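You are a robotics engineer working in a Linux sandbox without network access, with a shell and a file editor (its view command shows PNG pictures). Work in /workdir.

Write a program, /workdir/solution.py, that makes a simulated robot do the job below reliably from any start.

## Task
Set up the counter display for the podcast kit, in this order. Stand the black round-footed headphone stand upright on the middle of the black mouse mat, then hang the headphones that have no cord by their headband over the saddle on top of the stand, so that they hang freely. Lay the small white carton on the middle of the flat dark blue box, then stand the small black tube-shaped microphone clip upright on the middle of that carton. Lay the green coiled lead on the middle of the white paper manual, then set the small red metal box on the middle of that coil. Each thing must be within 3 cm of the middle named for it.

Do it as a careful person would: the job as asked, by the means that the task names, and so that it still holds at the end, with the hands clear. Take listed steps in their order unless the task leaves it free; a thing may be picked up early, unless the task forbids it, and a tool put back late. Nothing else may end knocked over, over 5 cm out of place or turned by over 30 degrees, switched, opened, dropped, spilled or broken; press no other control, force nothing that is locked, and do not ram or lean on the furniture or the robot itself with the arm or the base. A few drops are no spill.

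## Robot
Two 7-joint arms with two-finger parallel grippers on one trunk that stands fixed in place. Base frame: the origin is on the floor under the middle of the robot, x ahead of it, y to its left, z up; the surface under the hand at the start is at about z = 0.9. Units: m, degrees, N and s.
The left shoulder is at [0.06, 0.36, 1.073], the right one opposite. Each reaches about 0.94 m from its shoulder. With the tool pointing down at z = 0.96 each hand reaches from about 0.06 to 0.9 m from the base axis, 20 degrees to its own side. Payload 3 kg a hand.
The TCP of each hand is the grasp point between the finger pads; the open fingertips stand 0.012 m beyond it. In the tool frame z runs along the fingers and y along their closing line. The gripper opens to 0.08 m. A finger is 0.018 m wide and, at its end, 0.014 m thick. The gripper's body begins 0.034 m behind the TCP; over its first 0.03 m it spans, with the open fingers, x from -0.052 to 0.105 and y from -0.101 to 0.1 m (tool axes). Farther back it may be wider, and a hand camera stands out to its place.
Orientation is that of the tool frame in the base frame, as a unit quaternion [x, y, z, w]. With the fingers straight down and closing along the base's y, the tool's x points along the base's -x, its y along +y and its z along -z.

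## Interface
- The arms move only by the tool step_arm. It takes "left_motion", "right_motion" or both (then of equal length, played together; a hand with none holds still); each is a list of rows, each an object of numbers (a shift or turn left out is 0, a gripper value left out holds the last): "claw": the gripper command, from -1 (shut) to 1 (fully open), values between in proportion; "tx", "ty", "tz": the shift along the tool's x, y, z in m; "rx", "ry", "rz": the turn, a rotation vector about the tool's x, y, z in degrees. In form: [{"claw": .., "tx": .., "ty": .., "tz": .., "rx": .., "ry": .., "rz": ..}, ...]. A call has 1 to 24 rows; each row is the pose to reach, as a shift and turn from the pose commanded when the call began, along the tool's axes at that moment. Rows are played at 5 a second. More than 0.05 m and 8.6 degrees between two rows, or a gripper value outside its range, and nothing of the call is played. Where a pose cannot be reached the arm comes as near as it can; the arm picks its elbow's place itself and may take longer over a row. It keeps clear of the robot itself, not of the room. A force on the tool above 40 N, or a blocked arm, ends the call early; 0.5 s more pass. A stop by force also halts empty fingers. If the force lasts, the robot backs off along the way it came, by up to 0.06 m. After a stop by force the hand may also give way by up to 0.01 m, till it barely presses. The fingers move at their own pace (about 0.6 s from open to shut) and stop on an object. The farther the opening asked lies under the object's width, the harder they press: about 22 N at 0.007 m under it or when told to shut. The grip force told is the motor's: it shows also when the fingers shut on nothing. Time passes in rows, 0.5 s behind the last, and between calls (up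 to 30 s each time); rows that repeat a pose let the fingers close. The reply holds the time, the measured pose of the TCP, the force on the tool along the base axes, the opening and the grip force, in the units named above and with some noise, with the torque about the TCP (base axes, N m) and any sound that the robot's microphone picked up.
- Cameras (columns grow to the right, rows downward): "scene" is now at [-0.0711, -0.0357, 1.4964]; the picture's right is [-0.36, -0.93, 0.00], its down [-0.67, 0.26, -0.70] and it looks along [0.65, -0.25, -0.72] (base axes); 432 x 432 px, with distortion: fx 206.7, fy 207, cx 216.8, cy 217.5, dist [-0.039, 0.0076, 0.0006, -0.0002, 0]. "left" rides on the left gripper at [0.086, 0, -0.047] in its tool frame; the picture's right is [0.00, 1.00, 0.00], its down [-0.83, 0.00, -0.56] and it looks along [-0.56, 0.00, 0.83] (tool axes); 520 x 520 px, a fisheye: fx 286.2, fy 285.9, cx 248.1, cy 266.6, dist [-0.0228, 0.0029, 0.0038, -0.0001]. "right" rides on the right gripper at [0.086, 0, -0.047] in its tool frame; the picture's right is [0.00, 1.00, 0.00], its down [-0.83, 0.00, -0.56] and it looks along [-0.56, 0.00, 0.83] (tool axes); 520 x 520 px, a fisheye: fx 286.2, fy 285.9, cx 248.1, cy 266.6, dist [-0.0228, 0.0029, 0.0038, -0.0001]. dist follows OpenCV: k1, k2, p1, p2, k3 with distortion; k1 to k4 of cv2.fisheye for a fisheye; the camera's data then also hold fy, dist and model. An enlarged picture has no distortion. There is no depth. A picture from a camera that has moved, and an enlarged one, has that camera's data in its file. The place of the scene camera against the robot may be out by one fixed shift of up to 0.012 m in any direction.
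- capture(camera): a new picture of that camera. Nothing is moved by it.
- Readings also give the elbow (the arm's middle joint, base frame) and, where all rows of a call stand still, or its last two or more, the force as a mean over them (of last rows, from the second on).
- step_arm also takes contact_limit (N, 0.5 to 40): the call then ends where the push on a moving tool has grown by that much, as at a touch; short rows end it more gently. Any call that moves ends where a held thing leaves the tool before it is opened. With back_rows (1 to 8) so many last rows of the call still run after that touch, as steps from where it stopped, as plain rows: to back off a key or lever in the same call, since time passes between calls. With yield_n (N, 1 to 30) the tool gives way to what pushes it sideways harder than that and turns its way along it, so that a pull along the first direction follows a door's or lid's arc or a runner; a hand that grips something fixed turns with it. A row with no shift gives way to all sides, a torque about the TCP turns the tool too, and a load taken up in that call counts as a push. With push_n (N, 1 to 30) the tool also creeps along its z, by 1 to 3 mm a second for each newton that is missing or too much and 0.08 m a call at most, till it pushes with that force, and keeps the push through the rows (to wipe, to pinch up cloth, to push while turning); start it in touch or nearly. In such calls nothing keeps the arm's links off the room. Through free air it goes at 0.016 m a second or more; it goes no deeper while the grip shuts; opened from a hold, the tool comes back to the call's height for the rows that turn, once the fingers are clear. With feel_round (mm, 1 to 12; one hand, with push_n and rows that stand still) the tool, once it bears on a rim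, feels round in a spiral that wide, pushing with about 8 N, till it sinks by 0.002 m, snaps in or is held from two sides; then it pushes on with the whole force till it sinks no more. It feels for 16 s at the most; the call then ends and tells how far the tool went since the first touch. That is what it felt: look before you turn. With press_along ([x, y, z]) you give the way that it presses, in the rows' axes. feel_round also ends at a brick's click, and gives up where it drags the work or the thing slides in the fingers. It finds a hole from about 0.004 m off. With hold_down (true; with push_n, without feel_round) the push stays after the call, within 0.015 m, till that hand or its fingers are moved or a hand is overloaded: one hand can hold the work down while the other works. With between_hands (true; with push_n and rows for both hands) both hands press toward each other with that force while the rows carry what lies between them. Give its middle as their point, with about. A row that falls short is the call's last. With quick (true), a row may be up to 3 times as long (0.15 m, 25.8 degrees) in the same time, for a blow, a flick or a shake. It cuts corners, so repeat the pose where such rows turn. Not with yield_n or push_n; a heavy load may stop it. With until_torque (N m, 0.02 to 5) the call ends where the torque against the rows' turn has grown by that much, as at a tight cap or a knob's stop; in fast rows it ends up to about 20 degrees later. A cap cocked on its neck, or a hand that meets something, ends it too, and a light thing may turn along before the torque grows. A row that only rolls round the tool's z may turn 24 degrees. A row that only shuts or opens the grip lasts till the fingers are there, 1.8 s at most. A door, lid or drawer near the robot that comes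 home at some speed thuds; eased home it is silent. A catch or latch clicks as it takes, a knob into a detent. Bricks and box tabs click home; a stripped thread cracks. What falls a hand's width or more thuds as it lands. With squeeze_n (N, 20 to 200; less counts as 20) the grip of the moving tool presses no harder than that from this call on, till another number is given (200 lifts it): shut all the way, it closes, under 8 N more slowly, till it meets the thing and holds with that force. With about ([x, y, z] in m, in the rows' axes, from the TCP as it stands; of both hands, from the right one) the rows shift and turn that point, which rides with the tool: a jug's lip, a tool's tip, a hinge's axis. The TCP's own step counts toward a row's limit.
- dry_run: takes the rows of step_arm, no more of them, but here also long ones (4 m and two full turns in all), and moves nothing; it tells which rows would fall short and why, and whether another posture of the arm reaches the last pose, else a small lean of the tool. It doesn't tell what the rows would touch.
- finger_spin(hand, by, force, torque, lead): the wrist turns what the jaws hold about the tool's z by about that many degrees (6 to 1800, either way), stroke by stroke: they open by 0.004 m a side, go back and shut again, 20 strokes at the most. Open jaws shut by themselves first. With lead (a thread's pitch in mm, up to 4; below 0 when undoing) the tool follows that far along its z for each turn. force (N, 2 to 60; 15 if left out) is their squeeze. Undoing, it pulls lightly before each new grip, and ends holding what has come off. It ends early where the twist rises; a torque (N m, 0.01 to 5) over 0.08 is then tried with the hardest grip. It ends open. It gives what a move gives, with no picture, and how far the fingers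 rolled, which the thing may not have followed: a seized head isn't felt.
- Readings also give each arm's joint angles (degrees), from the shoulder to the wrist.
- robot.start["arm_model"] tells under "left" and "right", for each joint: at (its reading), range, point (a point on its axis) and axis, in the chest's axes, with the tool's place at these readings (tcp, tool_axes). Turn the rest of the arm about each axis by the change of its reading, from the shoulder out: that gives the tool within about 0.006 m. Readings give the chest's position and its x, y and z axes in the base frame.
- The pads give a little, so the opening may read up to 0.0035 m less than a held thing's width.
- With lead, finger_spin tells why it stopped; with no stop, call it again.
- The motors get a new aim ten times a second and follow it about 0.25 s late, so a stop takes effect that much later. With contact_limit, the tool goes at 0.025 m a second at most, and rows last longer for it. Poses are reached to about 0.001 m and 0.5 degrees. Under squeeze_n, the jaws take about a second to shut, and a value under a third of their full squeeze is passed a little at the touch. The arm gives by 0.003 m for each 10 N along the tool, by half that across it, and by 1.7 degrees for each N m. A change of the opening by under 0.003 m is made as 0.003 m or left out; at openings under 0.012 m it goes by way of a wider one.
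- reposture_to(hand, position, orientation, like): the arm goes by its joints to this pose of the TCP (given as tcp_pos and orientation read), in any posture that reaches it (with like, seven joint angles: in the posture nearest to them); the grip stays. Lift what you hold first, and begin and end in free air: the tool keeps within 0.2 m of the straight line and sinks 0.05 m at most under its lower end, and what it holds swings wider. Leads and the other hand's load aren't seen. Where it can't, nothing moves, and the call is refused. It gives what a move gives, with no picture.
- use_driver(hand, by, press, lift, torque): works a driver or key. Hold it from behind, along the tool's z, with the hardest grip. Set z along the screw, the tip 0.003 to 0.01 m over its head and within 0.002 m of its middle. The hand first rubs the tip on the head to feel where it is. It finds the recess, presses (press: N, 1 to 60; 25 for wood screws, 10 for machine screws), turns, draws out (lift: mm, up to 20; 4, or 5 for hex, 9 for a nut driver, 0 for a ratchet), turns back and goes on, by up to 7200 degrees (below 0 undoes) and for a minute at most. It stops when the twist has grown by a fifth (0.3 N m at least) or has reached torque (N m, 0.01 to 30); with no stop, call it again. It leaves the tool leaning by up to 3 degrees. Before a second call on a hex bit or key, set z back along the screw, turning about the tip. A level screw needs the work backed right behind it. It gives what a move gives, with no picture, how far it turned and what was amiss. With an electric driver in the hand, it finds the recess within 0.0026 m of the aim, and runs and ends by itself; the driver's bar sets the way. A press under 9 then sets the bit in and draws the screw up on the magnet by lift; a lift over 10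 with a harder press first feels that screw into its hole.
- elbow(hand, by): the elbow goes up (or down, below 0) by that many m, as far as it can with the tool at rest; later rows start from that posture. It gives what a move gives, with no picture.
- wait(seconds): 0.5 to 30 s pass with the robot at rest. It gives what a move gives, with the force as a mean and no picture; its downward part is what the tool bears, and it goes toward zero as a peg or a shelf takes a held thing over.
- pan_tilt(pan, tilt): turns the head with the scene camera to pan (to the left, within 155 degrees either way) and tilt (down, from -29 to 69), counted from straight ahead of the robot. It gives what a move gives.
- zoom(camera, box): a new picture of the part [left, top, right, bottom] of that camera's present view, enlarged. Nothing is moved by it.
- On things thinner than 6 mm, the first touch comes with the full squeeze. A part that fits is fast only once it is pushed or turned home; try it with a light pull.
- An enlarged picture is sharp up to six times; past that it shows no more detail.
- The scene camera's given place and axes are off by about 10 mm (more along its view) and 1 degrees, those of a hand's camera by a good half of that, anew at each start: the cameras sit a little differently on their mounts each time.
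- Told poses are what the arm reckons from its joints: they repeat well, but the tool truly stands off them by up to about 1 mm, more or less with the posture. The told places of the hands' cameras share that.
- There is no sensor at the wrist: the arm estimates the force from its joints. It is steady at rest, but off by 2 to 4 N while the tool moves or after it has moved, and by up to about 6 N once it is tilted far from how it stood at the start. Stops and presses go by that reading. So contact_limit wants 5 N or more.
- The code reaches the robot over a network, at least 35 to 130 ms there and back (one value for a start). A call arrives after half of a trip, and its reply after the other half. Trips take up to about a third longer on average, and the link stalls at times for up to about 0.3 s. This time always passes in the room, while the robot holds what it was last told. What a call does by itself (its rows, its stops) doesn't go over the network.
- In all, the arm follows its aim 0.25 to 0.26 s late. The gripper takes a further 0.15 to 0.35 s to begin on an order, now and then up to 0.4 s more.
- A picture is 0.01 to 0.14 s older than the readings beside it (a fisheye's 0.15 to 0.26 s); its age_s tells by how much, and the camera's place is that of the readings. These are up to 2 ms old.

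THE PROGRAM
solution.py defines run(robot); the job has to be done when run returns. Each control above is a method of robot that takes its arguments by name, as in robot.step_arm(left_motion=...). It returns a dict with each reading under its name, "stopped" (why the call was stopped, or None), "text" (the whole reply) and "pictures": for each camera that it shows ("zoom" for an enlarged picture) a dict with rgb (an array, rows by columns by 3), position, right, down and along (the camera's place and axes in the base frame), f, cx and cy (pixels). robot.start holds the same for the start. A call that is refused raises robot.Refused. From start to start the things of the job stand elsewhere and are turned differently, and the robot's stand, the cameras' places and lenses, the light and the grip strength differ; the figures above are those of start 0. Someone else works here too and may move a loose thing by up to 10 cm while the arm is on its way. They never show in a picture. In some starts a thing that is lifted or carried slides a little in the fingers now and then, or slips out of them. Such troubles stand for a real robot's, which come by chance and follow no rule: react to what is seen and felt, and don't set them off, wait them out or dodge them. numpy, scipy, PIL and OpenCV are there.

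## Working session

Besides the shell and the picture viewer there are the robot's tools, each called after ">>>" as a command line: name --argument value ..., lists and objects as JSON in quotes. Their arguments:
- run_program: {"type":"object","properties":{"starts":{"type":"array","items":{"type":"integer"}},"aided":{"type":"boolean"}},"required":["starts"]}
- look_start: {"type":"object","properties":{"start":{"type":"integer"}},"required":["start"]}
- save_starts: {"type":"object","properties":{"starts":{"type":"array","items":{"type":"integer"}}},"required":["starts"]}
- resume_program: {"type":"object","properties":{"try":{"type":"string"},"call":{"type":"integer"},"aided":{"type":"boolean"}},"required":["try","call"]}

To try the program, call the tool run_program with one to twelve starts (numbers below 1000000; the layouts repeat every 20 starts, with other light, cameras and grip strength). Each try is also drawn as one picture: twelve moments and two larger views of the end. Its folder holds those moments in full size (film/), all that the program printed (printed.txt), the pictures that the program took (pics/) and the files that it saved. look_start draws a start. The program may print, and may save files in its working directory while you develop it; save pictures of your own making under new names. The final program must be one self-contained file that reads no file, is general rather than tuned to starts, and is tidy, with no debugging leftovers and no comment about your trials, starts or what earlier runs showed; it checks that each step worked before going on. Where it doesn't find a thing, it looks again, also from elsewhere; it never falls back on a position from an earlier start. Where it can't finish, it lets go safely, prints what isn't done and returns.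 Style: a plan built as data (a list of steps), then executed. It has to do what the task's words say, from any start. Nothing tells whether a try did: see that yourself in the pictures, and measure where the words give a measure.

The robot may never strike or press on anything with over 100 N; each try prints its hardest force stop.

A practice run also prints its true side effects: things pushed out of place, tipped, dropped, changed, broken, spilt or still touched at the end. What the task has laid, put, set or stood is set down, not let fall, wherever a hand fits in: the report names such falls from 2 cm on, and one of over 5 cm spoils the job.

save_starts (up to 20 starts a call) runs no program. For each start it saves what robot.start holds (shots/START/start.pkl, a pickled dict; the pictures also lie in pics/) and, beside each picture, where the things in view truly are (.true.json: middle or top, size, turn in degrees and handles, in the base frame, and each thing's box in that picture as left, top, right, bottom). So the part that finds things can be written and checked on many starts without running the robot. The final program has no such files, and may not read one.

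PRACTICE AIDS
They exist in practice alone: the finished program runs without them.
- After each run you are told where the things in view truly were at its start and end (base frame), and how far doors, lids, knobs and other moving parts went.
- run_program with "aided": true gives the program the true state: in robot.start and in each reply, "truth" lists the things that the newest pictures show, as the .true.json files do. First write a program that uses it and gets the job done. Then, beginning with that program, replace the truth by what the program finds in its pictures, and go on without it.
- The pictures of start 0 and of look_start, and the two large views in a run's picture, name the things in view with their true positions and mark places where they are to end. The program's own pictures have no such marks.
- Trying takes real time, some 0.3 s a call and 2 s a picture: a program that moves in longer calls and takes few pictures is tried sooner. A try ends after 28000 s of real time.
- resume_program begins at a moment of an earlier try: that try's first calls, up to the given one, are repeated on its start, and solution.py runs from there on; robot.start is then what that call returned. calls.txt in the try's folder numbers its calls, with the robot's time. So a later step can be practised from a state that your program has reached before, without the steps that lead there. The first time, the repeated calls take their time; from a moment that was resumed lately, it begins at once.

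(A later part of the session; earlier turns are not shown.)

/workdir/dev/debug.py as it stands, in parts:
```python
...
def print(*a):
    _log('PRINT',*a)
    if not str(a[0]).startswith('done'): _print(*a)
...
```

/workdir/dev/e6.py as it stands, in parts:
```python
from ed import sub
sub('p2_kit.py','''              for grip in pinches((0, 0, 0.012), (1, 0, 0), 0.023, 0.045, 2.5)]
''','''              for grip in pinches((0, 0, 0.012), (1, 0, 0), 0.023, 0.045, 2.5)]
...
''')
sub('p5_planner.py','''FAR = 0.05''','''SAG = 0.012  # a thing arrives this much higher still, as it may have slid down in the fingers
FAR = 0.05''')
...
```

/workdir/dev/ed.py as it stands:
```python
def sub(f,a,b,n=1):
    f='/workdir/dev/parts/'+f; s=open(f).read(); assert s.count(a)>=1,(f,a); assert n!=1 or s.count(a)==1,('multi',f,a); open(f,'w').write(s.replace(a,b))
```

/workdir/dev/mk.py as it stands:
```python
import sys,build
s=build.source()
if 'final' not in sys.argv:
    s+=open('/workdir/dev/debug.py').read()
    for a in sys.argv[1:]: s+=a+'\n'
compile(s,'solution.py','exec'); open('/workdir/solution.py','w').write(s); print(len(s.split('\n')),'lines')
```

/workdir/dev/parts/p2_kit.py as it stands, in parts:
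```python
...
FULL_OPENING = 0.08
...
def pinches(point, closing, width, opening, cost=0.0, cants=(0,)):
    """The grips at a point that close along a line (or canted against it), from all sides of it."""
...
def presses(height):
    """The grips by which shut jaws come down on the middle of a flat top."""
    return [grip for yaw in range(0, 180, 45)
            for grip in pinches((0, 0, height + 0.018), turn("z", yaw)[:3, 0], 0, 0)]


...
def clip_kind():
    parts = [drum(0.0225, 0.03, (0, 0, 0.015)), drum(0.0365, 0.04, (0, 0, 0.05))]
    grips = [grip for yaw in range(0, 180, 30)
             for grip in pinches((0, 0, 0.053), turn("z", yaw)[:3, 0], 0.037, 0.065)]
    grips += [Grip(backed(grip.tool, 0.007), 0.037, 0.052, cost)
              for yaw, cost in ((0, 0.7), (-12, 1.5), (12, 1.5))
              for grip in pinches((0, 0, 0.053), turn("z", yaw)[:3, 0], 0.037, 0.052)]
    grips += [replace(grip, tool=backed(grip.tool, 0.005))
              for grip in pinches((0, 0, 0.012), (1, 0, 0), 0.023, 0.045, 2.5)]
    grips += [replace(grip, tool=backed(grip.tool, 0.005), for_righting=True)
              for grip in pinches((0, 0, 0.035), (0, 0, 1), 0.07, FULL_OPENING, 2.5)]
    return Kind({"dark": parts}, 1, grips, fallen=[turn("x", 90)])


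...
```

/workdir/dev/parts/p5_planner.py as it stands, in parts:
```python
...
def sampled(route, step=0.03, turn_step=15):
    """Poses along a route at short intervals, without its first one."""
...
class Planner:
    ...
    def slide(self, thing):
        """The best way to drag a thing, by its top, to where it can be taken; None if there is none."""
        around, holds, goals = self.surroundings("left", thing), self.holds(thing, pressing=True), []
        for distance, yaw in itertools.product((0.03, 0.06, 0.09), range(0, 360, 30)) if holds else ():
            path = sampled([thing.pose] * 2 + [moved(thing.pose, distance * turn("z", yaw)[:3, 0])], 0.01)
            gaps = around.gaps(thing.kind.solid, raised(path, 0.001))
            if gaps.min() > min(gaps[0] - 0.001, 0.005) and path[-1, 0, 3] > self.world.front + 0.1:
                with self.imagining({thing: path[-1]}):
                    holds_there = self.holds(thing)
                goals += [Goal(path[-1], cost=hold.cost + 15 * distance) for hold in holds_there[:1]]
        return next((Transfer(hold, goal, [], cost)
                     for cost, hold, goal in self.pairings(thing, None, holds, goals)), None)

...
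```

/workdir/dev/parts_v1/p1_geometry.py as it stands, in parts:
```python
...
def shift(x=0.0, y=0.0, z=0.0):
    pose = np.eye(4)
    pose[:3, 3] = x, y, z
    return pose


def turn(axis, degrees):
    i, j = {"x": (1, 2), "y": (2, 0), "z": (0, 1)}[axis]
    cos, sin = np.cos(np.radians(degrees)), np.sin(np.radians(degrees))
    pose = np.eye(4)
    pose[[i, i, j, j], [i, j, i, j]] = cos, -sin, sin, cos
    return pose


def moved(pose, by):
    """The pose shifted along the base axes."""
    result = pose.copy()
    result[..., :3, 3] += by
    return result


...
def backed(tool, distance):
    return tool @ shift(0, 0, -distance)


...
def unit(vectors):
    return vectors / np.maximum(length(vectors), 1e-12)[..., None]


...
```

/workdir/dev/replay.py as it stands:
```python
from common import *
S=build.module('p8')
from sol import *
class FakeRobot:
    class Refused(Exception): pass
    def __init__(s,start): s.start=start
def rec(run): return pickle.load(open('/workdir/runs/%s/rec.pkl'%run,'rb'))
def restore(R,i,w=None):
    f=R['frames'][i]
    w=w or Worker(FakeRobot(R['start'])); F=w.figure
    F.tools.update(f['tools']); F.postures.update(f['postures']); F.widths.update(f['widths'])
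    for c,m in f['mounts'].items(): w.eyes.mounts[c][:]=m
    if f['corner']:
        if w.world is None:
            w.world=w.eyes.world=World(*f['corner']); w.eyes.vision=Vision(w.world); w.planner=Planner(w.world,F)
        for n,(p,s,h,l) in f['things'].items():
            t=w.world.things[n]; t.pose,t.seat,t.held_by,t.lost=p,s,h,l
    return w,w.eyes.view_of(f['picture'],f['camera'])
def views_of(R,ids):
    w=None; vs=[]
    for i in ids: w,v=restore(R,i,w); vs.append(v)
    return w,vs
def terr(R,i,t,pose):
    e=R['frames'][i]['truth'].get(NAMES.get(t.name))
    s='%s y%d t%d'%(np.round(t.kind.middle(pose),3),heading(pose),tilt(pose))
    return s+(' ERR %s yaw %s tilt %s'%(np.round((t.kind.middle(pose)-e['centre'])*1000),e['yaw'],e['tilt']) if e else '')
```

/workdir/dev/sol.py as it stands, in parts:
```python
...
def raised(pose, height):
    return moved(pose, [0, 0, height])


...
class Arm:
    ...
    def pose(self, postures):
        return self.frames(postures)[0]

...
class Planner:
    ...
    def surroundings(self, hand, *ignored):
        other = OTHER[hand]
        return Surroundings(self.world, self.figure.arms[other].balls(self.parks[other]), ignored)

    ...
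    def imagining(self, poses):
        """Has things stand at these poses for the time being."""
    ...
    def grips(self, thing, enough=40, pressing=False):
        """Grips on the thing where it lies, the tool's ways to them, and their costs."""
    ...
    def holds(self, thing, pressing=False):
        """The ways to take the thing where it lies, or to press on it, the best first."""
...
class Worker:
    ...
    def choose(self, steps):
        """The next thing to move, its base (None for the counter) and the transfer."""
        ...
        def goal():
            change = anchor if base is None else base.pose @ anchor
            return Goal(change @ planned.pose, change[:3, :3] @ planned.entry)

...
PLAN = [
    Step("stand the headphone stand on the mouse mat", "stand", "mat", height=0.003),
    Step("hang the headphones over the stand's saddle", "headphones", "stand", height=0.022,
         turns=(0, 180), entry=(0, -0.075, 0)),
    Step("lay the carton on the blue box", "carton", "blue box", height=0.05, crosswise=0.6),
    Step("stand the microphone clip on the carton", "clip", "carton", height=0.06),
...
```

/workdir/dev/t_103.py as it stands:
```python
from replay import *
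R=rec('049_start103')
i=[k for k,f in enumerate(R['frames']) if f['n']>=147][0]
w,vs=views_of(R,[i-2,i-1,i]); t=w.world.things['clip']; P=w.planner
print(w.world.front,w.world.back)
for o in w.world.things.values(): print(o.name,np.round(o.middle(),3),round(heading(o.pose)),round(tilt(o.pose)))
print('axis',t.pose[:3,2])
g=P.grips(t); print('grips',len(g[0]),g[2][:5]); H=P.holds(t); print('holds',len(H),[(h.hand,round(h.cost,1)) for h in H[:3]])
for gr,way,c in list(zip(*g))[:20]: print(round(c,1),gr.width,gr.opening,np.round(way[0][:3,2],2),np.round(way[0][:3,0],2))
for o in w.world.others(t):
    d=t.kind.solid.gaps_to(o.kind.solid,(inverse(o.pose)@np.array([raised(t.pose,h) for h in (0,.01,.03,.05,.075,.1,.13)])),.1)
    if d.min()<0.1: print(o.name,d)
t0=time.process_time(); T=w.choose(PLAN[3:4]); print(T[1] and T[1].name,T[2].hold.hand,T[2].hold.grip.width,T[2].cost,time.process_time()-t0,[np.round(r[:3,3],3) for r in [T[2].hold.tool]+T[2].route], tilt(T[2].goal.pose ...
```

```bash
cd /workdir/dev; cat > e7.py <<'E'
from ed import sub
sub('p2_kit.py','''    grips += [replace(grip, tool=backed(grip.tool, 0.005), for_righting=True)
              for grip in pinches((0, 0, 0.035), (0, 0, 1), 0.07, FULL_OPENING, 2.5)]
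''','''    grips += [replace(grip, tool=shift(0, 0, 0.045) @ turn("x", -90) @ grip.tool, for_righting=True)
              for grip in presses(0.018)]
''')
sub('p5_planner.py','''        for distance, yaw in itertools.product((0.03, 0.06, 0.09), range(0, 360, 30)) if holds else ():
            path = sampled([thing.pose] * 2 + [moved(thing.pose, distance * turn("z", yaw)[:3, 0])], 0.01)
''','''        ways = [turn("z", yaw)[:3, 0] for yaw in range(0, 360, 30)]
        if thing.kind.symmetry == 1:  # a round thing would roll in any other direction
            ways = [side * unit(thing.pose[:3, 2] * [1, 1, 0]) for side in (-1, 1)]
        for distance, way in itertools.product((0.03, 0.06, 0.09), ways) if holds else ():
            path = sampled([thing.pose] * 2 + [moved(thing.pose, distance * way)], 0.01)
''')
E
python e7.py; sed -i 's/^t0=time.*//' t_103.py; cat >> t_103.py <<'E'
t0=time.process_time(); T=w.choose(PLAN[3:4]); print(T[1] and T[1].name,T[2].hold.hand,T[2].hold.grip.width,T[2].cost,time.process_time()-t0,np.round(T[2].hold.tool,3), T[2].goal.pose[:3,3]-t.pose[:3,3])
E
python t_103.py | tail -8; grep -n "def unit" -A3 parts/p1_geometry.py; python mk.py "_RESUME=('049_start103',61)" "_ONLY=['stand','headphones','carton','clip']"
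```

```text
mat [0.415 0.003 0.902] 44 0
stand [0.415 0.005 1.015] 14 0
clip [ 0.724 -0.002  0.917] 90 88
axis [ 0.9995 -0.0057  0.0323]
grips 0 []
holds 0 []
blue box [0.0274 0.0274 0.0274 0.031  0.0442 0.0633 0.0895]
carton [0.0697 0.0662 0.0627 0.0627 0.0627 0.0627 0.07  ]
65:def unit(vectors):
66-    return vectors / np.maximum(length(vectors), 1e-12)[..., None]
67-
68-
2351 linesTraceback (most recent call last):
  File "/workdir/dev/t_103.py", line 14, in <module>
    t0=time.process_time(); T=w.choose(PLAN[3:4]); print(T[1] and T[1].name,T[2].hold.hand,T[2].hold.grip.width,T[2].cost,time.process_time()-t0,np.round(T[2].hold.tool,3), T[2].goal.pose[:3,3]-t.pose[:3,3])
                              ~~~~~~~~^^^^^^^^^^^
  File "/workdir/dev/sol.py", line 2002, in choose
    raise Trouble(f"no way to move the {thing.name}")
sol.Trouble: no way to move the clip
```

>>> resume_program --try "049_start103" --call 147 --aided true

```text
start 103: the program ran to its end; ended at 337 s after 40 calls; force stops 0; side effects: mic clip tipped; mic clip was dropped, not set down; picture: runs/051_start103/film.png
truly, at the start (base frame, m): headphone stand middle [0.569, 0.198, 1.011], turned -178.0 degrees; mouse mat middle [0.416, 0.004, 0.901], turned 44.0 degrees; spare headphones middle [0.416, -0.251, 1.004], turned 7.0 degrees; headphone stand saddle top [0.569, 0.198, 1.121], turned -178.0 degrees; microphone carton middle [0.817, 0.113, 0.93], turned 0.0 degrees; adapter box middle [0.75, -0.125, 0.925], turned 109.0 degrees; microphone clip middle [0.467, 0.35, 0.935], turned 45.0 degrees; coiled lead middle [0.72, -0.514, 0.915], turned 36.0 degrees; manual middle [0.391, -0.501, 0.907], turned 91.0 degrees; direct box middle [0.664, -0.286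, 0.912], turned -18.0 degrees
truly, at the end (base frame, m): headphone stand middle [0.415, 0.005, 1.014], turned 14.0 degrees; mouse mat middle [0.416, 0.004, 0.901], turned 44.0 degrees; spare headphones middle [0.416, 0.004, 1.032], turned 14.0 degrees; headphone stand saddle top [0.416, 0.005, 1.124], turned 14.0 degrees; microphone carton middle [0.751, -0.125, 0.98], turned 79.0 degrees; adapter box middle [0.75, -0.125, 0.925], turned 109.0 degrees; microphone clip middle [0.723, 0.0, 0.917], turned 87.0 degrees; coiled lead middle [0.72, -0.514, 0.915], turned 36.0 degrees; manual middle [0.391, -0.501, 0.907], turned 91.0 degrees; direct box middle [0.664, -0.286, 0.912], turned -18.0 degrees; rear case latch middle [0.22, -0.726, 1.174], turned to -0.0 degrees (shut 0.0, open 80.0); boom forearm middle [0.199, 0.695, 1.275], turned to -0.0 degrees (shut -40.0, open 60.0)
truly, parts that move: rear case latch turns from 0 (shut) to 80 (open) degrees: -0 at the start, -0 to -0 on the way, -0 at the end; boom forearm turns from -40 (shut) to 60 (open) degrees: -0 at the start, -0 to -0 on the way, -0 at the end
stand the microphone clip on the carton: no way to move the clip
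stand the microphone clip on the carton: no way to move the clip
stand the microphone clip on the carton: no way to move the clip
stand the microphone clip on the carton: no way to move the clip
stand the microphone clip on the carton: no way to move the clip
stand the microphone clip on the carton: no way to move the clip
stand the microphone clip on the carton: no way to move the clip
stand the microphone clip on the carton: no way to move the clip
stand the microphone clip on the carton: no way to move the clip
stand the microphone clip on the carton: no way to move the clip
stand the microphone clip on the carton: no way to move the clip
stand the microphone clip on the carton: no way to move the clip
NOT DONE: stand the microphone clip on the carton
```

```bash
cd /workdir/dev; cat > t_103b.py <<'E'
from replay import *
R=rec('049_start103')
w,vs=views_of(R,[59,60,61]); t=w.world.things['clip']; P=w.planner
print(np.round(t.pose,3))
g=P.grips(t,pressing=True); print('press grips',len(g[0]),g[2][:5]); H=P.holds(t,pressing=True); print('holds',len(H),[(h.hand,round(h.cost,1)) for h in H[:3]])
around=P.surroundings('left',t)
for side in (-1,1):
  for d in (0.03,.06,.09,.12,.15):
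    way=side*unit(t.pose[:3,2]*[1,1,0]); path=sampled([t.pose]*2+[moved(t.pose,d*way)],0.01)
    gaps=around.gaps(t.kind.solid,raised(path,0.001))
    with P.imagining({t:path[-1]}): h=P.holds(t)
    print(side,d,np.round(gaps[[0,-1]],4),round(gaps.min(),4),len(h),h and h[0].cost)
E
python t_103b.py
```

```text
[[ 0.007 -0.032  0.999  0.689]
 [ 1.     0.025 -0.006 -0.002]
 [-0.025  0.999  0.032  0.916]
 [ 0.     0.     0.     1.   ]]
press grips 14 [0.0102 1.5627 2.7039 0.1704 1.2428]
holds 33 [('left', np.float64(0.0)), ('left', np.float64(0.0)), ('left', np.float64(0.0))]
-1 0.03 [-0.0036 -0.0036] -0.0036 0 []
-1 0.06 [-0.0036 -0.0036] -0.0036 0 []
-1 0.09 [-0.0036 -0.0036] -0.0036 0 []
-1 0.12 [-0.0036 -0.0036] -0.0036 24 6.207662559776608
-1 0.15 [-0.0036 -0.0036] -0.0036 10 4.037387555400447
1 0.03 [-0.0036 -0.0036] -0.0036 0 []
1 0.06 [-0.0036 -0.0036] -0.0036 0 []
1 0.09 [-0.0036 -0.0036] -0.0036 0 []
1 0.12 [-0.0036 -0.0036] -0.0036 0 []
1 0.15 [-0.0036 -0.0036] -0.0036 0 []
```

```bash
cd /workdir/dev; cat > e7.py <<'E'
from ed import sub
sub('p5_planner.py','''itertools.product((0.03, 0.06, 0.09), ways)''','''itertools.product((0.03, 0.06, 0.09, 0.14), ways)''')
sub('p5_planner.py','''around.gaps(thing.kind.solid, raised(path, 0.001))''','''around.gaps(thing.kind.solid, raised(path, 0.003))''')
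E
python e7.py; python t_103.py | tail -5;  python mk.py "_RESUME=('049_start103',61)" "_ONLY=['stand','headphones','carton','clip']"
```

```text
carton [0.0697 0.0662 0.0627 0.0627 0.0627 0.0627 0.07  ]
None left 0 12.245587632577458 1.4558456900000003 [[ 0.695  0.702 -0.153  0.733]
 [ 0.672 -0.711 -0.206 -0.001]
 [-0.253  0.04  -0.967  0.953]
 [ 0.     0.     0.     1.   ]] [-0.14    0.0008  0.    ]
2351 lines
```

>>> resume_program --try "049_start103" --call 147 --aided true

```text
start 103: the program ran to its end; ended at 444 s after 74 calls; force stops 0; side effects: none; picture: runs/052_start103/film.png
truly, at the start (base frame, m): headphone stand middle [0.569, 0.198, 1.011], turned -178.0 degrees; mouse mat middle [0.416, 0.004, 0.901], turned 44.0 degrees; spare headphones middle [0.416, -0.251, 1.004], turned 7.0 degrees; headphone stand saddle top [0.569, 0.198, 1.121], turned -178.0 degrees; microphone carton middle [0.817, 0.113, 0.93], turned 0.0 degrees; adapter box middle [0.75, -0.125, 0.925], turned 109.0 degrees; microphone clip middle [0.467, 0.35, 0.935], turned 45.0 degrees; coiled lead middle [0.72, -0.514, 0.915], turned 36.0 degrees; manual middle [0.391, -0.501, 0.907], turned 91.0 degrees; direct box middle [0.664, -0.286, 0.912], turned -18.0 degrees
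truly, at the end (base frame, m): headphone stand middle [0.415, 0.005, 1.014], turned 14.0 degrees; mouse mat middle [0.416, 0.004, 0.901], turned 44.0 degrees; spare headphones middle [0.416, 0.004, 1.032], turned 14.0 degrees; headphone stand saddle top [0.416, 0.005, 1.124], turned 14.0 degrees; microphone carton middle [0.75, -0.126, 0.98], turned 80.0 degrees; adapter box middle [0.75, -0.125, 0.925], turned 109.0 degrees; microphone clip middle [0.748, -0.125, 1.045], turned 8.0 degrees; coiled lead middle [0.72, -0.514, 0.915], turned 36.0 degrees; manual middle [0.391, -0.501, 0.907], turned 91.0 degrees; direct box middle [0.664, -0.286, 0.912], turned -18.0 degrees; rear case latch middle [0.22, -0.726, 1.174], turned to -0.0 degrees (shut 0.0, open 80.0); boom forearm middle [0.199, 0.695, 1.275], turned to -0.0 degrees (shut -40.0, open 60.0)
truly, parts that move: rear case latch turns from 0 (shut) to 80 (open) degrees: -0 at the start, -0 to -0 on the way, -0 at the end; boom forearm turns from -40 (shut) to 60 (open) degrees: -0 at the start, -0 to -0 on the way, -0 at the end; channel four input slides from 0 (shut) to 0 (open) mm: -0 at the start, -0 to -0 on the way, -0 at the end; channel four treble knob turns from 0 (shut) to 270 (open) degrees: 135 at the start, 135 to 135 on the way, 135 at the end; channel four bass knob turns from 0 (shut) to 270 (open) degrees: 70 at the start, 70 to 70 on the way, 70 at the end; channel four level knob turns from 0 (shut) to 270 (open) degrees: 110 at the start, 110 to 110 on the way, 110 at the end
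stand the microphone clip on the carton: clip slipped in the fingers
```

```bash
cd /workdir; grep -v "capture" runs/052_start103/log.txt | cut -c1-200 | head -90
```

```text
[303.6 #1] wait r [ 0.38 -0.5   1.42] w 0.0 g 29.2 F [-1.9, 3.4, -0.5] 
[303.6 #4] REVIEWED 1 1 2 inf 0.8s
[303.6 #4] CHOOSE clip -> counter left cost 3.9/11.9 lean 14 h -1 1.7s
[309.4 #5] reposture_to l dq 5 [0.741 0.01  1.077] w 0.0798 g 0.0 F [-1.7, 1.3, -1.0] 
[309.4 #6]   follow clip  q 0.91 n 52 moved 2 mm 1 at [ 0.722 -0.002  0.917] y88 t88 ERR -1 -2 0 a0 (tilt 87)
[311.6 #7] step_arm l rows 4 [0.739 0.01  1.006] w 0.0 g 29.1 F [-1.5, -0.5, 0.2] 
[311.6 #8]   follow clip  q 0.91 n 50 moved 1 mm 1 at [ 0.723 -0.002  0.917] y87 t88 ERR 0 -2 0 a0 (tilt 87)
[312.7 #9] step_arm l rows 2 [0.738 0.008 0.995] w 0.0 g 28.7 F [0.9, -0.2, 0.8] 
[315.0 #10] step_arm l rows 9 guard [ 0.731 -0.001  0.953] w 0.0 g 29.5 F [-0.4, -0.9, -2.6] 
[315.0 #11]   follow clip  q 0.88 n 35 moved 1 mm 2 at [ 0.722 -0.002  0.917] y85 t88 ERR -1 -2 0 a0 (tilt 87)
[316.9 #12] step_arm l rows 8 guard [ 0.732 -0.001  0.95 ] w 0.0 g 29.2 F [0.0, -0.1, -1.6] stopped in row 6 (left hand): the force on the tool changed by as much as was asked; the commanded pose now 
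[322.2 #13] step_arm l rows 24 [ 0.607 -0.004  0.949] w 0.0 g 28.8 F [2.5, 1.5, 9.6] 
[323.2 #14] step_arm l rows 2 [ 0.593 -0.003  0.949] w 0.0 g 28.9 F [2.1, -0.5, 8.7] 
[325.4 #15] step_arm l rows 8 [0.602 0.008 1.067] w 0.0 g 29.4 F [0.2, -0.1, -1.5] 
[328.1 #16] reposture_to l dq 0 [0.38 0.32 1.42] w 0.0 g 29.4 F [-1.2, -1.8, -0.6] 
[328.1 #19]   seek clip 0.25 q 0.96 n 113 at [ 0.582 -0.006  0.918] y86 t87 ERR -1 -1 1 a0 (tilt 87) 0.5s
[328.1 #19]   LOCATE clip  q 0.96 v 3 at [ 0.582 -0.006  0.917] y86 t88 ERR -1 -1 0 a0 (tilt 87) 0.5s
[328.1 #19] REVIEWED 1 1 5 inf 1.1s
[328.1 #19] CHOOSE clip -> carton right cost 4.1/8.7 lean 18 h 13 10.2s
[342.2 #20] reposture_to r dq 3 [0.615 0.007 1.046] w 0.0 g 28.9 F [-0.1, 1.8, 1.1] 
[342.2 #21]   follow clip  q 0.90 n 45 moved 1 mm 1 at [ 0.582 -0.006  0.917] y87 t88 ERR -1 -1 0 a0 (tilt 87)
[344.5 #22] step_arm r rows 4 [0.614 0.007 0.976] w 0.0516 g 0.1 F [1.7, 0.9, 1.0] 
[344.5 #23]   follow clip  q 0.87 n 38 moved 0 mm 0 at [ 0.582 -0.006  0.917] y87 t88 ERR -1 -1 0 a0 (tilt 87)
[345.6 #24] step_arm r rows 2 [0.612 0.004 0.966] w 0.0516 g 0.1 F [0.6, 1.7, -0.9] 
[348.0 #25] step_arm r rows 9 guard [ 0.602 -0.005  0.924] w 0.0516 g 0.2 F [0.2, 1.9, 0.7] 
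[348.0 #26]   follow clip  q 0.72 n 20 moved 0 mm 0 at [ 0.582 -0.006  0.917] y87 t88 ERR -1 -1 0 a0 (tilt 87)
[350.1 #27] step_arm r rows 2 [ 0.602 -0.005  0.924] w 0.0354 g 37.6 F [0.6, 1.7, 0.2] 
[352.5 #28] step_arm r rows 24 [ 0.602 -0.005  1.024] w 0.0 g 29.2 F [-0.1, 1.5, 0.6] stopped in row 5 (right hand): the held thing left the tool; the commanded pose is now the measured one
[354.0 #29] wait r [ 0.602 -0.005  1.024] w 0.0 g 29.2 F [-0.1, 2.0, 0.7] 
[356.2 #30] step_arm r rows 8 [0.614 0.007 1.145] w 0.0 g 29.5 F [-0.3, 1.7, -0.8] 
[356.2 #30] PRINT stand the microphone clip on the carton: clip slipped in the fingers
[358.9 #31] reposture_to r dq 3 [ 0.38 -0.5   1.42] w 0.0 g 29.8 F [-1.4, 3.4, -0.9] 
[358.9 #34]   seek clip 0.25 q 0.93 n 146 at [ 0.632 -0.062  0.918] y93 t82 ERR 0 -2 1 a0 (tilt 83) 1.0s
[358.9 #34]   LOCATE clip  q 0.93 v 3 at [ 0.632 -0.062  0.918] y93 t82 ERR 0 -2 1 a0 (tilt 83) 1.0s
[358.9 #34] REVIEWED 1 1 5 inf 1.7s
[358.9 #34] CHOOSE clip -> counter right cost 7.0/10.6 lean 7 h 13 19.8s
[383.7 #35] reposture_to r dq 0 [ 0.602 -0.064  1.044] w 0.0 g 29.7 F [-0.2, 1.4, 0.1] 
[383.7 #36]   follow clip  q 0.82 n 52 moved 2 mm 0 at [ 0.634 -0.062  0.918] y93 t82 ERR 2 -2 1 a0 (tilt 83)
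[385.3 #37] step_arm r rows 4 [ 0.604 -0.066  0.975] w 0.0447 g 0.1 F [-0.1, 1.7, 1.6] 
[385.3 #38]   follow clip  q 0.69 n 50 moved 0 mm 0 at [ 0.634 -0.062  0.918] y93 t82 ERR 2 -2 1 a0 (tilt 83)
[386.4 #39] step_arm r rows 2 [ 0.606 -0.064  0.964] w 0.0447 g 0.0 F [-1.1, 1.4, 0.8] 
[388.8 #40] step_arm r rows 9 guard [ 0.611 -0.064  0.919] w 0.0447 g 0.1 F [-1.3, 2.0, 1.3] 
[388.8 #41]   follow clip  q 0.48 n 28 moved 0 mm 0 at [ 0.634 -0.062  0.918] y93 t82 ERR 2 -2 1 a0 (tilt 83)
[390.9 #42] step_arm r rows 2 [ 0.611 -0.064  0.92 ] w 0.0203 g 37.4 F [-1.2, 1.8, 1.4] 
[396.5 #43] step_arm r rows 24 [ 0.525 -0.263  1.049] w 0.0203 g 37.5 F [-0.5, 3.1, -1.2] 
[398.7 #44] step_arm r rows 8 [ 0.525 -0.265  0.944] w 0.0203 g 37.8 F [-1.2, 3.1, 1.0] 
[398.7 #45]   held clip q 0.00 n 0 moved 0 mm 0 at [ 0.526 -0.287  0.94 ] y3 t89 ERR 0 -2 0 a0 (tilt 90)
[399.8 #46] step_arm r rows 2 [ 0.525 -0.266  0.938] w 0.0203 g 38.1 F [-1.4, 3.7, 0.3] 
[402.4 #47] step_arm r rows 14 guard [ 0.525 -0.266  0.923] w 0.0203 g 37.5 F [0.8, 1.8, 2.1] stopped in row 10 (right hand): the force on the tool changed by as much as was asked; the commanded pose 
[402.4 #47]   lowered True dz 0.8
[403.7 #48] step_arm r rows 2 [ 0.525 -0.266  0.923] w 0.0452 g 0.1 F [0.9, 1.5, 1.4] 
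[405.9 #49] step_arm r rows 8 [ 0.524 -0.266  1.048] w 0.0452 g 0.0 F [-1.4, 3.7, -2.4] 
[410.3 #50] reposture_to r dq 2 [ 0.38 -0.5   1.42] w 0.0452 g 0.0 F [-1.4, 3.6, -1.5] 
[410.3 #53]   follow clip  q 0.97 n 148 moved 8 mm 4 at [ 0.516 -0.287  0.918] y0 t89 ERR -1 -1 1 a0 (tilt 87)
[410.3 #53] REVIEWED 1 2 3 inf 1.0s
[410.3 #53] CHOOSE clip -> carton right cost 0.2/1.9 lean 14 h 3 2.2s
[415.8 #54] reposture_to r dq 0 [ 0.516 -0.319  1.041] w 0.0452 g 0.0 F [-1.8, 2.4, 0.0] 
[415.8 #55]   follow clip  q 0.91 n 50 moved 2 mm 1 at [ 0.517 -0.286  0.918] y-1 t89 ERR 0 0 1 a0 (tilt 87)
[417.4 #56] step_arm r rows 4 [ 0.516 -0.319  0.97 ] w 0.0653 g 0.2 F [-1.1, 3.5, -0.5] 
[417.4 #57]   follow clip  q 0.90 n 45 moved 1 mm 0 at [ 0.517 -0.287  0.918] y-1 t89 ERR 0 -1 1 a0 (tilt 87)
[418.5 #58] step_arm r rows 2 [ 0.516 -0.316  0.959] w 0.0653 g 0.1 F [-0.7, 1.6, 1.3] 
[420.9 #59] step_arm r rows 9 guard [ 0.516 -0.304  0.917] w 0.0653 g 0.1 F [0.5, 3.6, 0.3] 
[420.9 #60]   follow clip  q 0.80 n 25 moved 0 mm 0 at [ 0.517 -0.287  0.918] y-1 t89 ERR 0 -1 1 a0 (tilt 87)
[422.9 #61] step_arm r rows 2 [ 0.516 -0.304  0.918] w 0.0354 g 37.9 F [0.5, 3.6, 0.2] 
[428.4 #62] step_arm r rows 24 [ 0.674 -0.185  1.098] w 0.0354 g 37.5 F [-0.8, 1.6, -1.4] 
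[431.5 #63] step_arm r rows 13 [ 0.749 -0.126  1.085] w 0.0354 g 38.2 F [-2.9, 2.7, 0.3] 
[431.5 #64]   held clip q 0.50 n 15 moved 0 mm 0 at [ 0.749 -0.126  1.068] y-160 t0 ERR 1 0 1 a0 (tilt 3)
[432.9 #67] step_arm r rows 2 [ 0.749 -0.128  1.08 ] w 0.0354 g 38.2 F [-1.8, 3.3, 1.2] 
[435.9 #68] step_arm r rows 15 guard [ 0.748 -0.127  1.064] w 0.0354 g 37.8 F [-2.2, 3.0, 2.9] stopped in row 12 (right hand): the force on the tool changed by as much as was asked; the commanded pose
[435.9 #68]   lowered True dz 0.9
[437.2 #69] step_arm r rows 2 [ 0.749 -0.127  1.063] w 0.0655 g 0.1 F [-2.1, 2.0, 0.5] 
[439.4 #70] step_arm r rows 8 [ 0.767 -0.178  1.148] w 0.0655 g 0.0 F [-1.4, 3.1, -1.4] 
[443.4 #71] reposture_to r dq 2 [ 0.379 -0.5    1.42 ] w 0.0655 g 0.0 F [0.5, 0.8, -0.8] 
[443.4 #74] REVIEWED 1 1 4 1 0.9s
[443.4 #74] PRINT done: stand the headphone stand on the mouse mat
[443.4 #74] PRINT done: hang the headphones over the stand's saddle
[443.4 #74] PRINT done: lay the carton on the blue box
[443.4 #74] PRINT done: stand the microphone clip on the carton
```

```bash
cd /workdir/dev; python mk.py "_RESUME=('049_start112',84)" "_ONLY=['stand','headphones','carton','clip']"
```

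```text
2351 lines
```

>>> resume_program --try "049_start112" --call 202 --aided true

```text
start 112: the program ran to its end; ended at 456 s after 58 calls; force stops 0; side effects: none; picture: runs/053_start112/film.png
truly, at the start (base frame, m): headphone stand middle [0.421, 0.19, 1.011], turned 138.0 degrees; mouse mat middle [0.473, -0.021, 0.901], turned -97.0 degrees; spare headphones middle [0.397, -0.299, 1.004], turned 92.0 degrees; headphone stand saddle top [0.421, 0.19, 1.121], turned 138.0 degrees; microphone carton middle [0.733, 0.074, 0.93], turned 0.0 degrees; adapter box middle [0.786, -0.164, 0.925], turned -38.0 degrees; microphone clip middle [0.461, 0.576, 0.935], turned 25.0 degrees; coiled lead middle [0.744, -0.658, 0.915], turned 123.0 degrees; manual middle [0.494, -0.621, 0.907], turned 21.0 degrees; direct box middle [0.708, -0.421, 0.912], turned -135.0 degrees
truly, at the end (base frame, m): headphone stand middle [0.474, -0.02, 1.014], turned 23.0 degrees; mouse mat middle [0.473, -0.021, 0.901], turned -97.0 degrees; spare headphones middle [0.474, -0.02, 1.032], turned 24.0 degrees; headphone stand saddle top [0.474, -0.02, 1.124], turned 23.0 degrees; microphone carton middle [0.788, -0.162, 0.98], turned -38.0 degrees; adapter box middle [0.787, -0.164, 0.925], turned -38.0 degrees; microphone clip middle [0.786, -0.163, 1.045], turned 28.0 degrees; coiled lead middle [0.744, -0.658, 0.915], turned 123.0 degrees; manual middle [0.494, -0.621, 0.907], turned 21.0 degrees; direct box middle [0.708, -0.421, 0.912], turned -135.0 degrees; rear case latch middle [0.171, -0.726, 1.174], turned to -0.0 degrees (shut 0.0, open 80.0)
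truly, parts that move: channel four level knob turns from 0 (shut) to 270 (open) degrees: 110 at the start, 110 to 110 on the way, 110 at the end; channel four bass knob turns from 0 (shut) to 270 (open) degrees: 70 at the start, 70 to 70 on the way, 70 at the end; channel three level knob turns from 0 (shut) to 270 (open) degrees: 160 at the start, 160 to 160 on the way, 160 at the end; channel four treble knob turns from 0 (shut) to 270 (open) degrees: 135 at the start, 135 to 135 on the way, 135 at the end; channel three bass knob turns from 0 (shut) to 270 (open) degrees: 110 at the start, 110 to 110 on the way, 110 at the end; channel two level knob turns from 0 (shut) to 270 (open) degrees: 135 at the start, 135 to 135 on the way, 135 at the end; channel three treble knob turns from 0 (shut) to 270 (open) degrees: 70 at the start, 70 to 70 on the way, 70 at the end; channel four input slides from 0 (shut) to 0 (open) mm: -0 at the start, -0 to -0 on the way, -0 at the end
```

```bash
cd /workdir; grep "CHOOSE\|PRINT\|LOCATE\|lowered\|held\|REVIEWED\|DROP" runs/053_start112/log.txt | cut -c1-200 | head -90
```

```text
[372.6 #4] REVIEWED 1 1 39 10 0.9s
[390.9 #14]   held clip q 0.85 n 34 moved 12 mm 1 at [ 0.63  -0.31   0.947] y-9 t0 ERR -4 -1 11 a0 (tilt 7)
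[393.8 #16]   lowered True dz 11.7
[400.3 #22] REVIEWED 1 1 39 inf 0.7s
[400.3 #22] CHOOSE carton -> blue box right cost 0.9/1.5 lean 15 h 3 0.8s
[415.5 #32]   held carton q 0.90 n 44 moved 0 mm 0 at [ 0.788 -0.165  1.002] y141 t0 ERR 0 0 1 a0 (tilt 1)
[419.7 #34]   lowered True dz 0.5
[426.4 #40] REVIEWED 1 1 3 inf 0.9s
[426.4 #40] CHOOSE clip -> carton right cost 0.1/0.6 lean 14 h 3 0.7s
[443.9 #50]   held clip q 0.83 n 24 moved 0 mm 0 at [ 0.787 -0.162  1.069] y-7 t0 ERR 2 1 0 a0 (tilt 0)
[448.4 #52]   lowered True dz -1.6
[455.0 #58] REVIEWED 1 1 4 1 0.8s
[455.0 #58] PRINT done: stand the headphone stand on the mouse mat
[455.0 #58] PRINT done: hang the headphones over the stand's saddle
[455.0 #58] PRINT done: lay the carton on the blue box
[455.0 #58] PRINT done: stand the microphone clip on the carton
```

```bash
cd /workdir/dev; python mk.py final; cp ../solution.py final_v6.py; awk 'length>110' ../solution.py; grep -n "open(\|pickle\|truth\|_D\[" ../solution.py; python -m pyflakes ../solution.py 2>&1 | head; md5sum ../solution.py
```

```text
2228 lines
python3.13: No module named pyflakes
cfa4ed8ea6c814f740b587aa3fd7b622  ../solution.py
```

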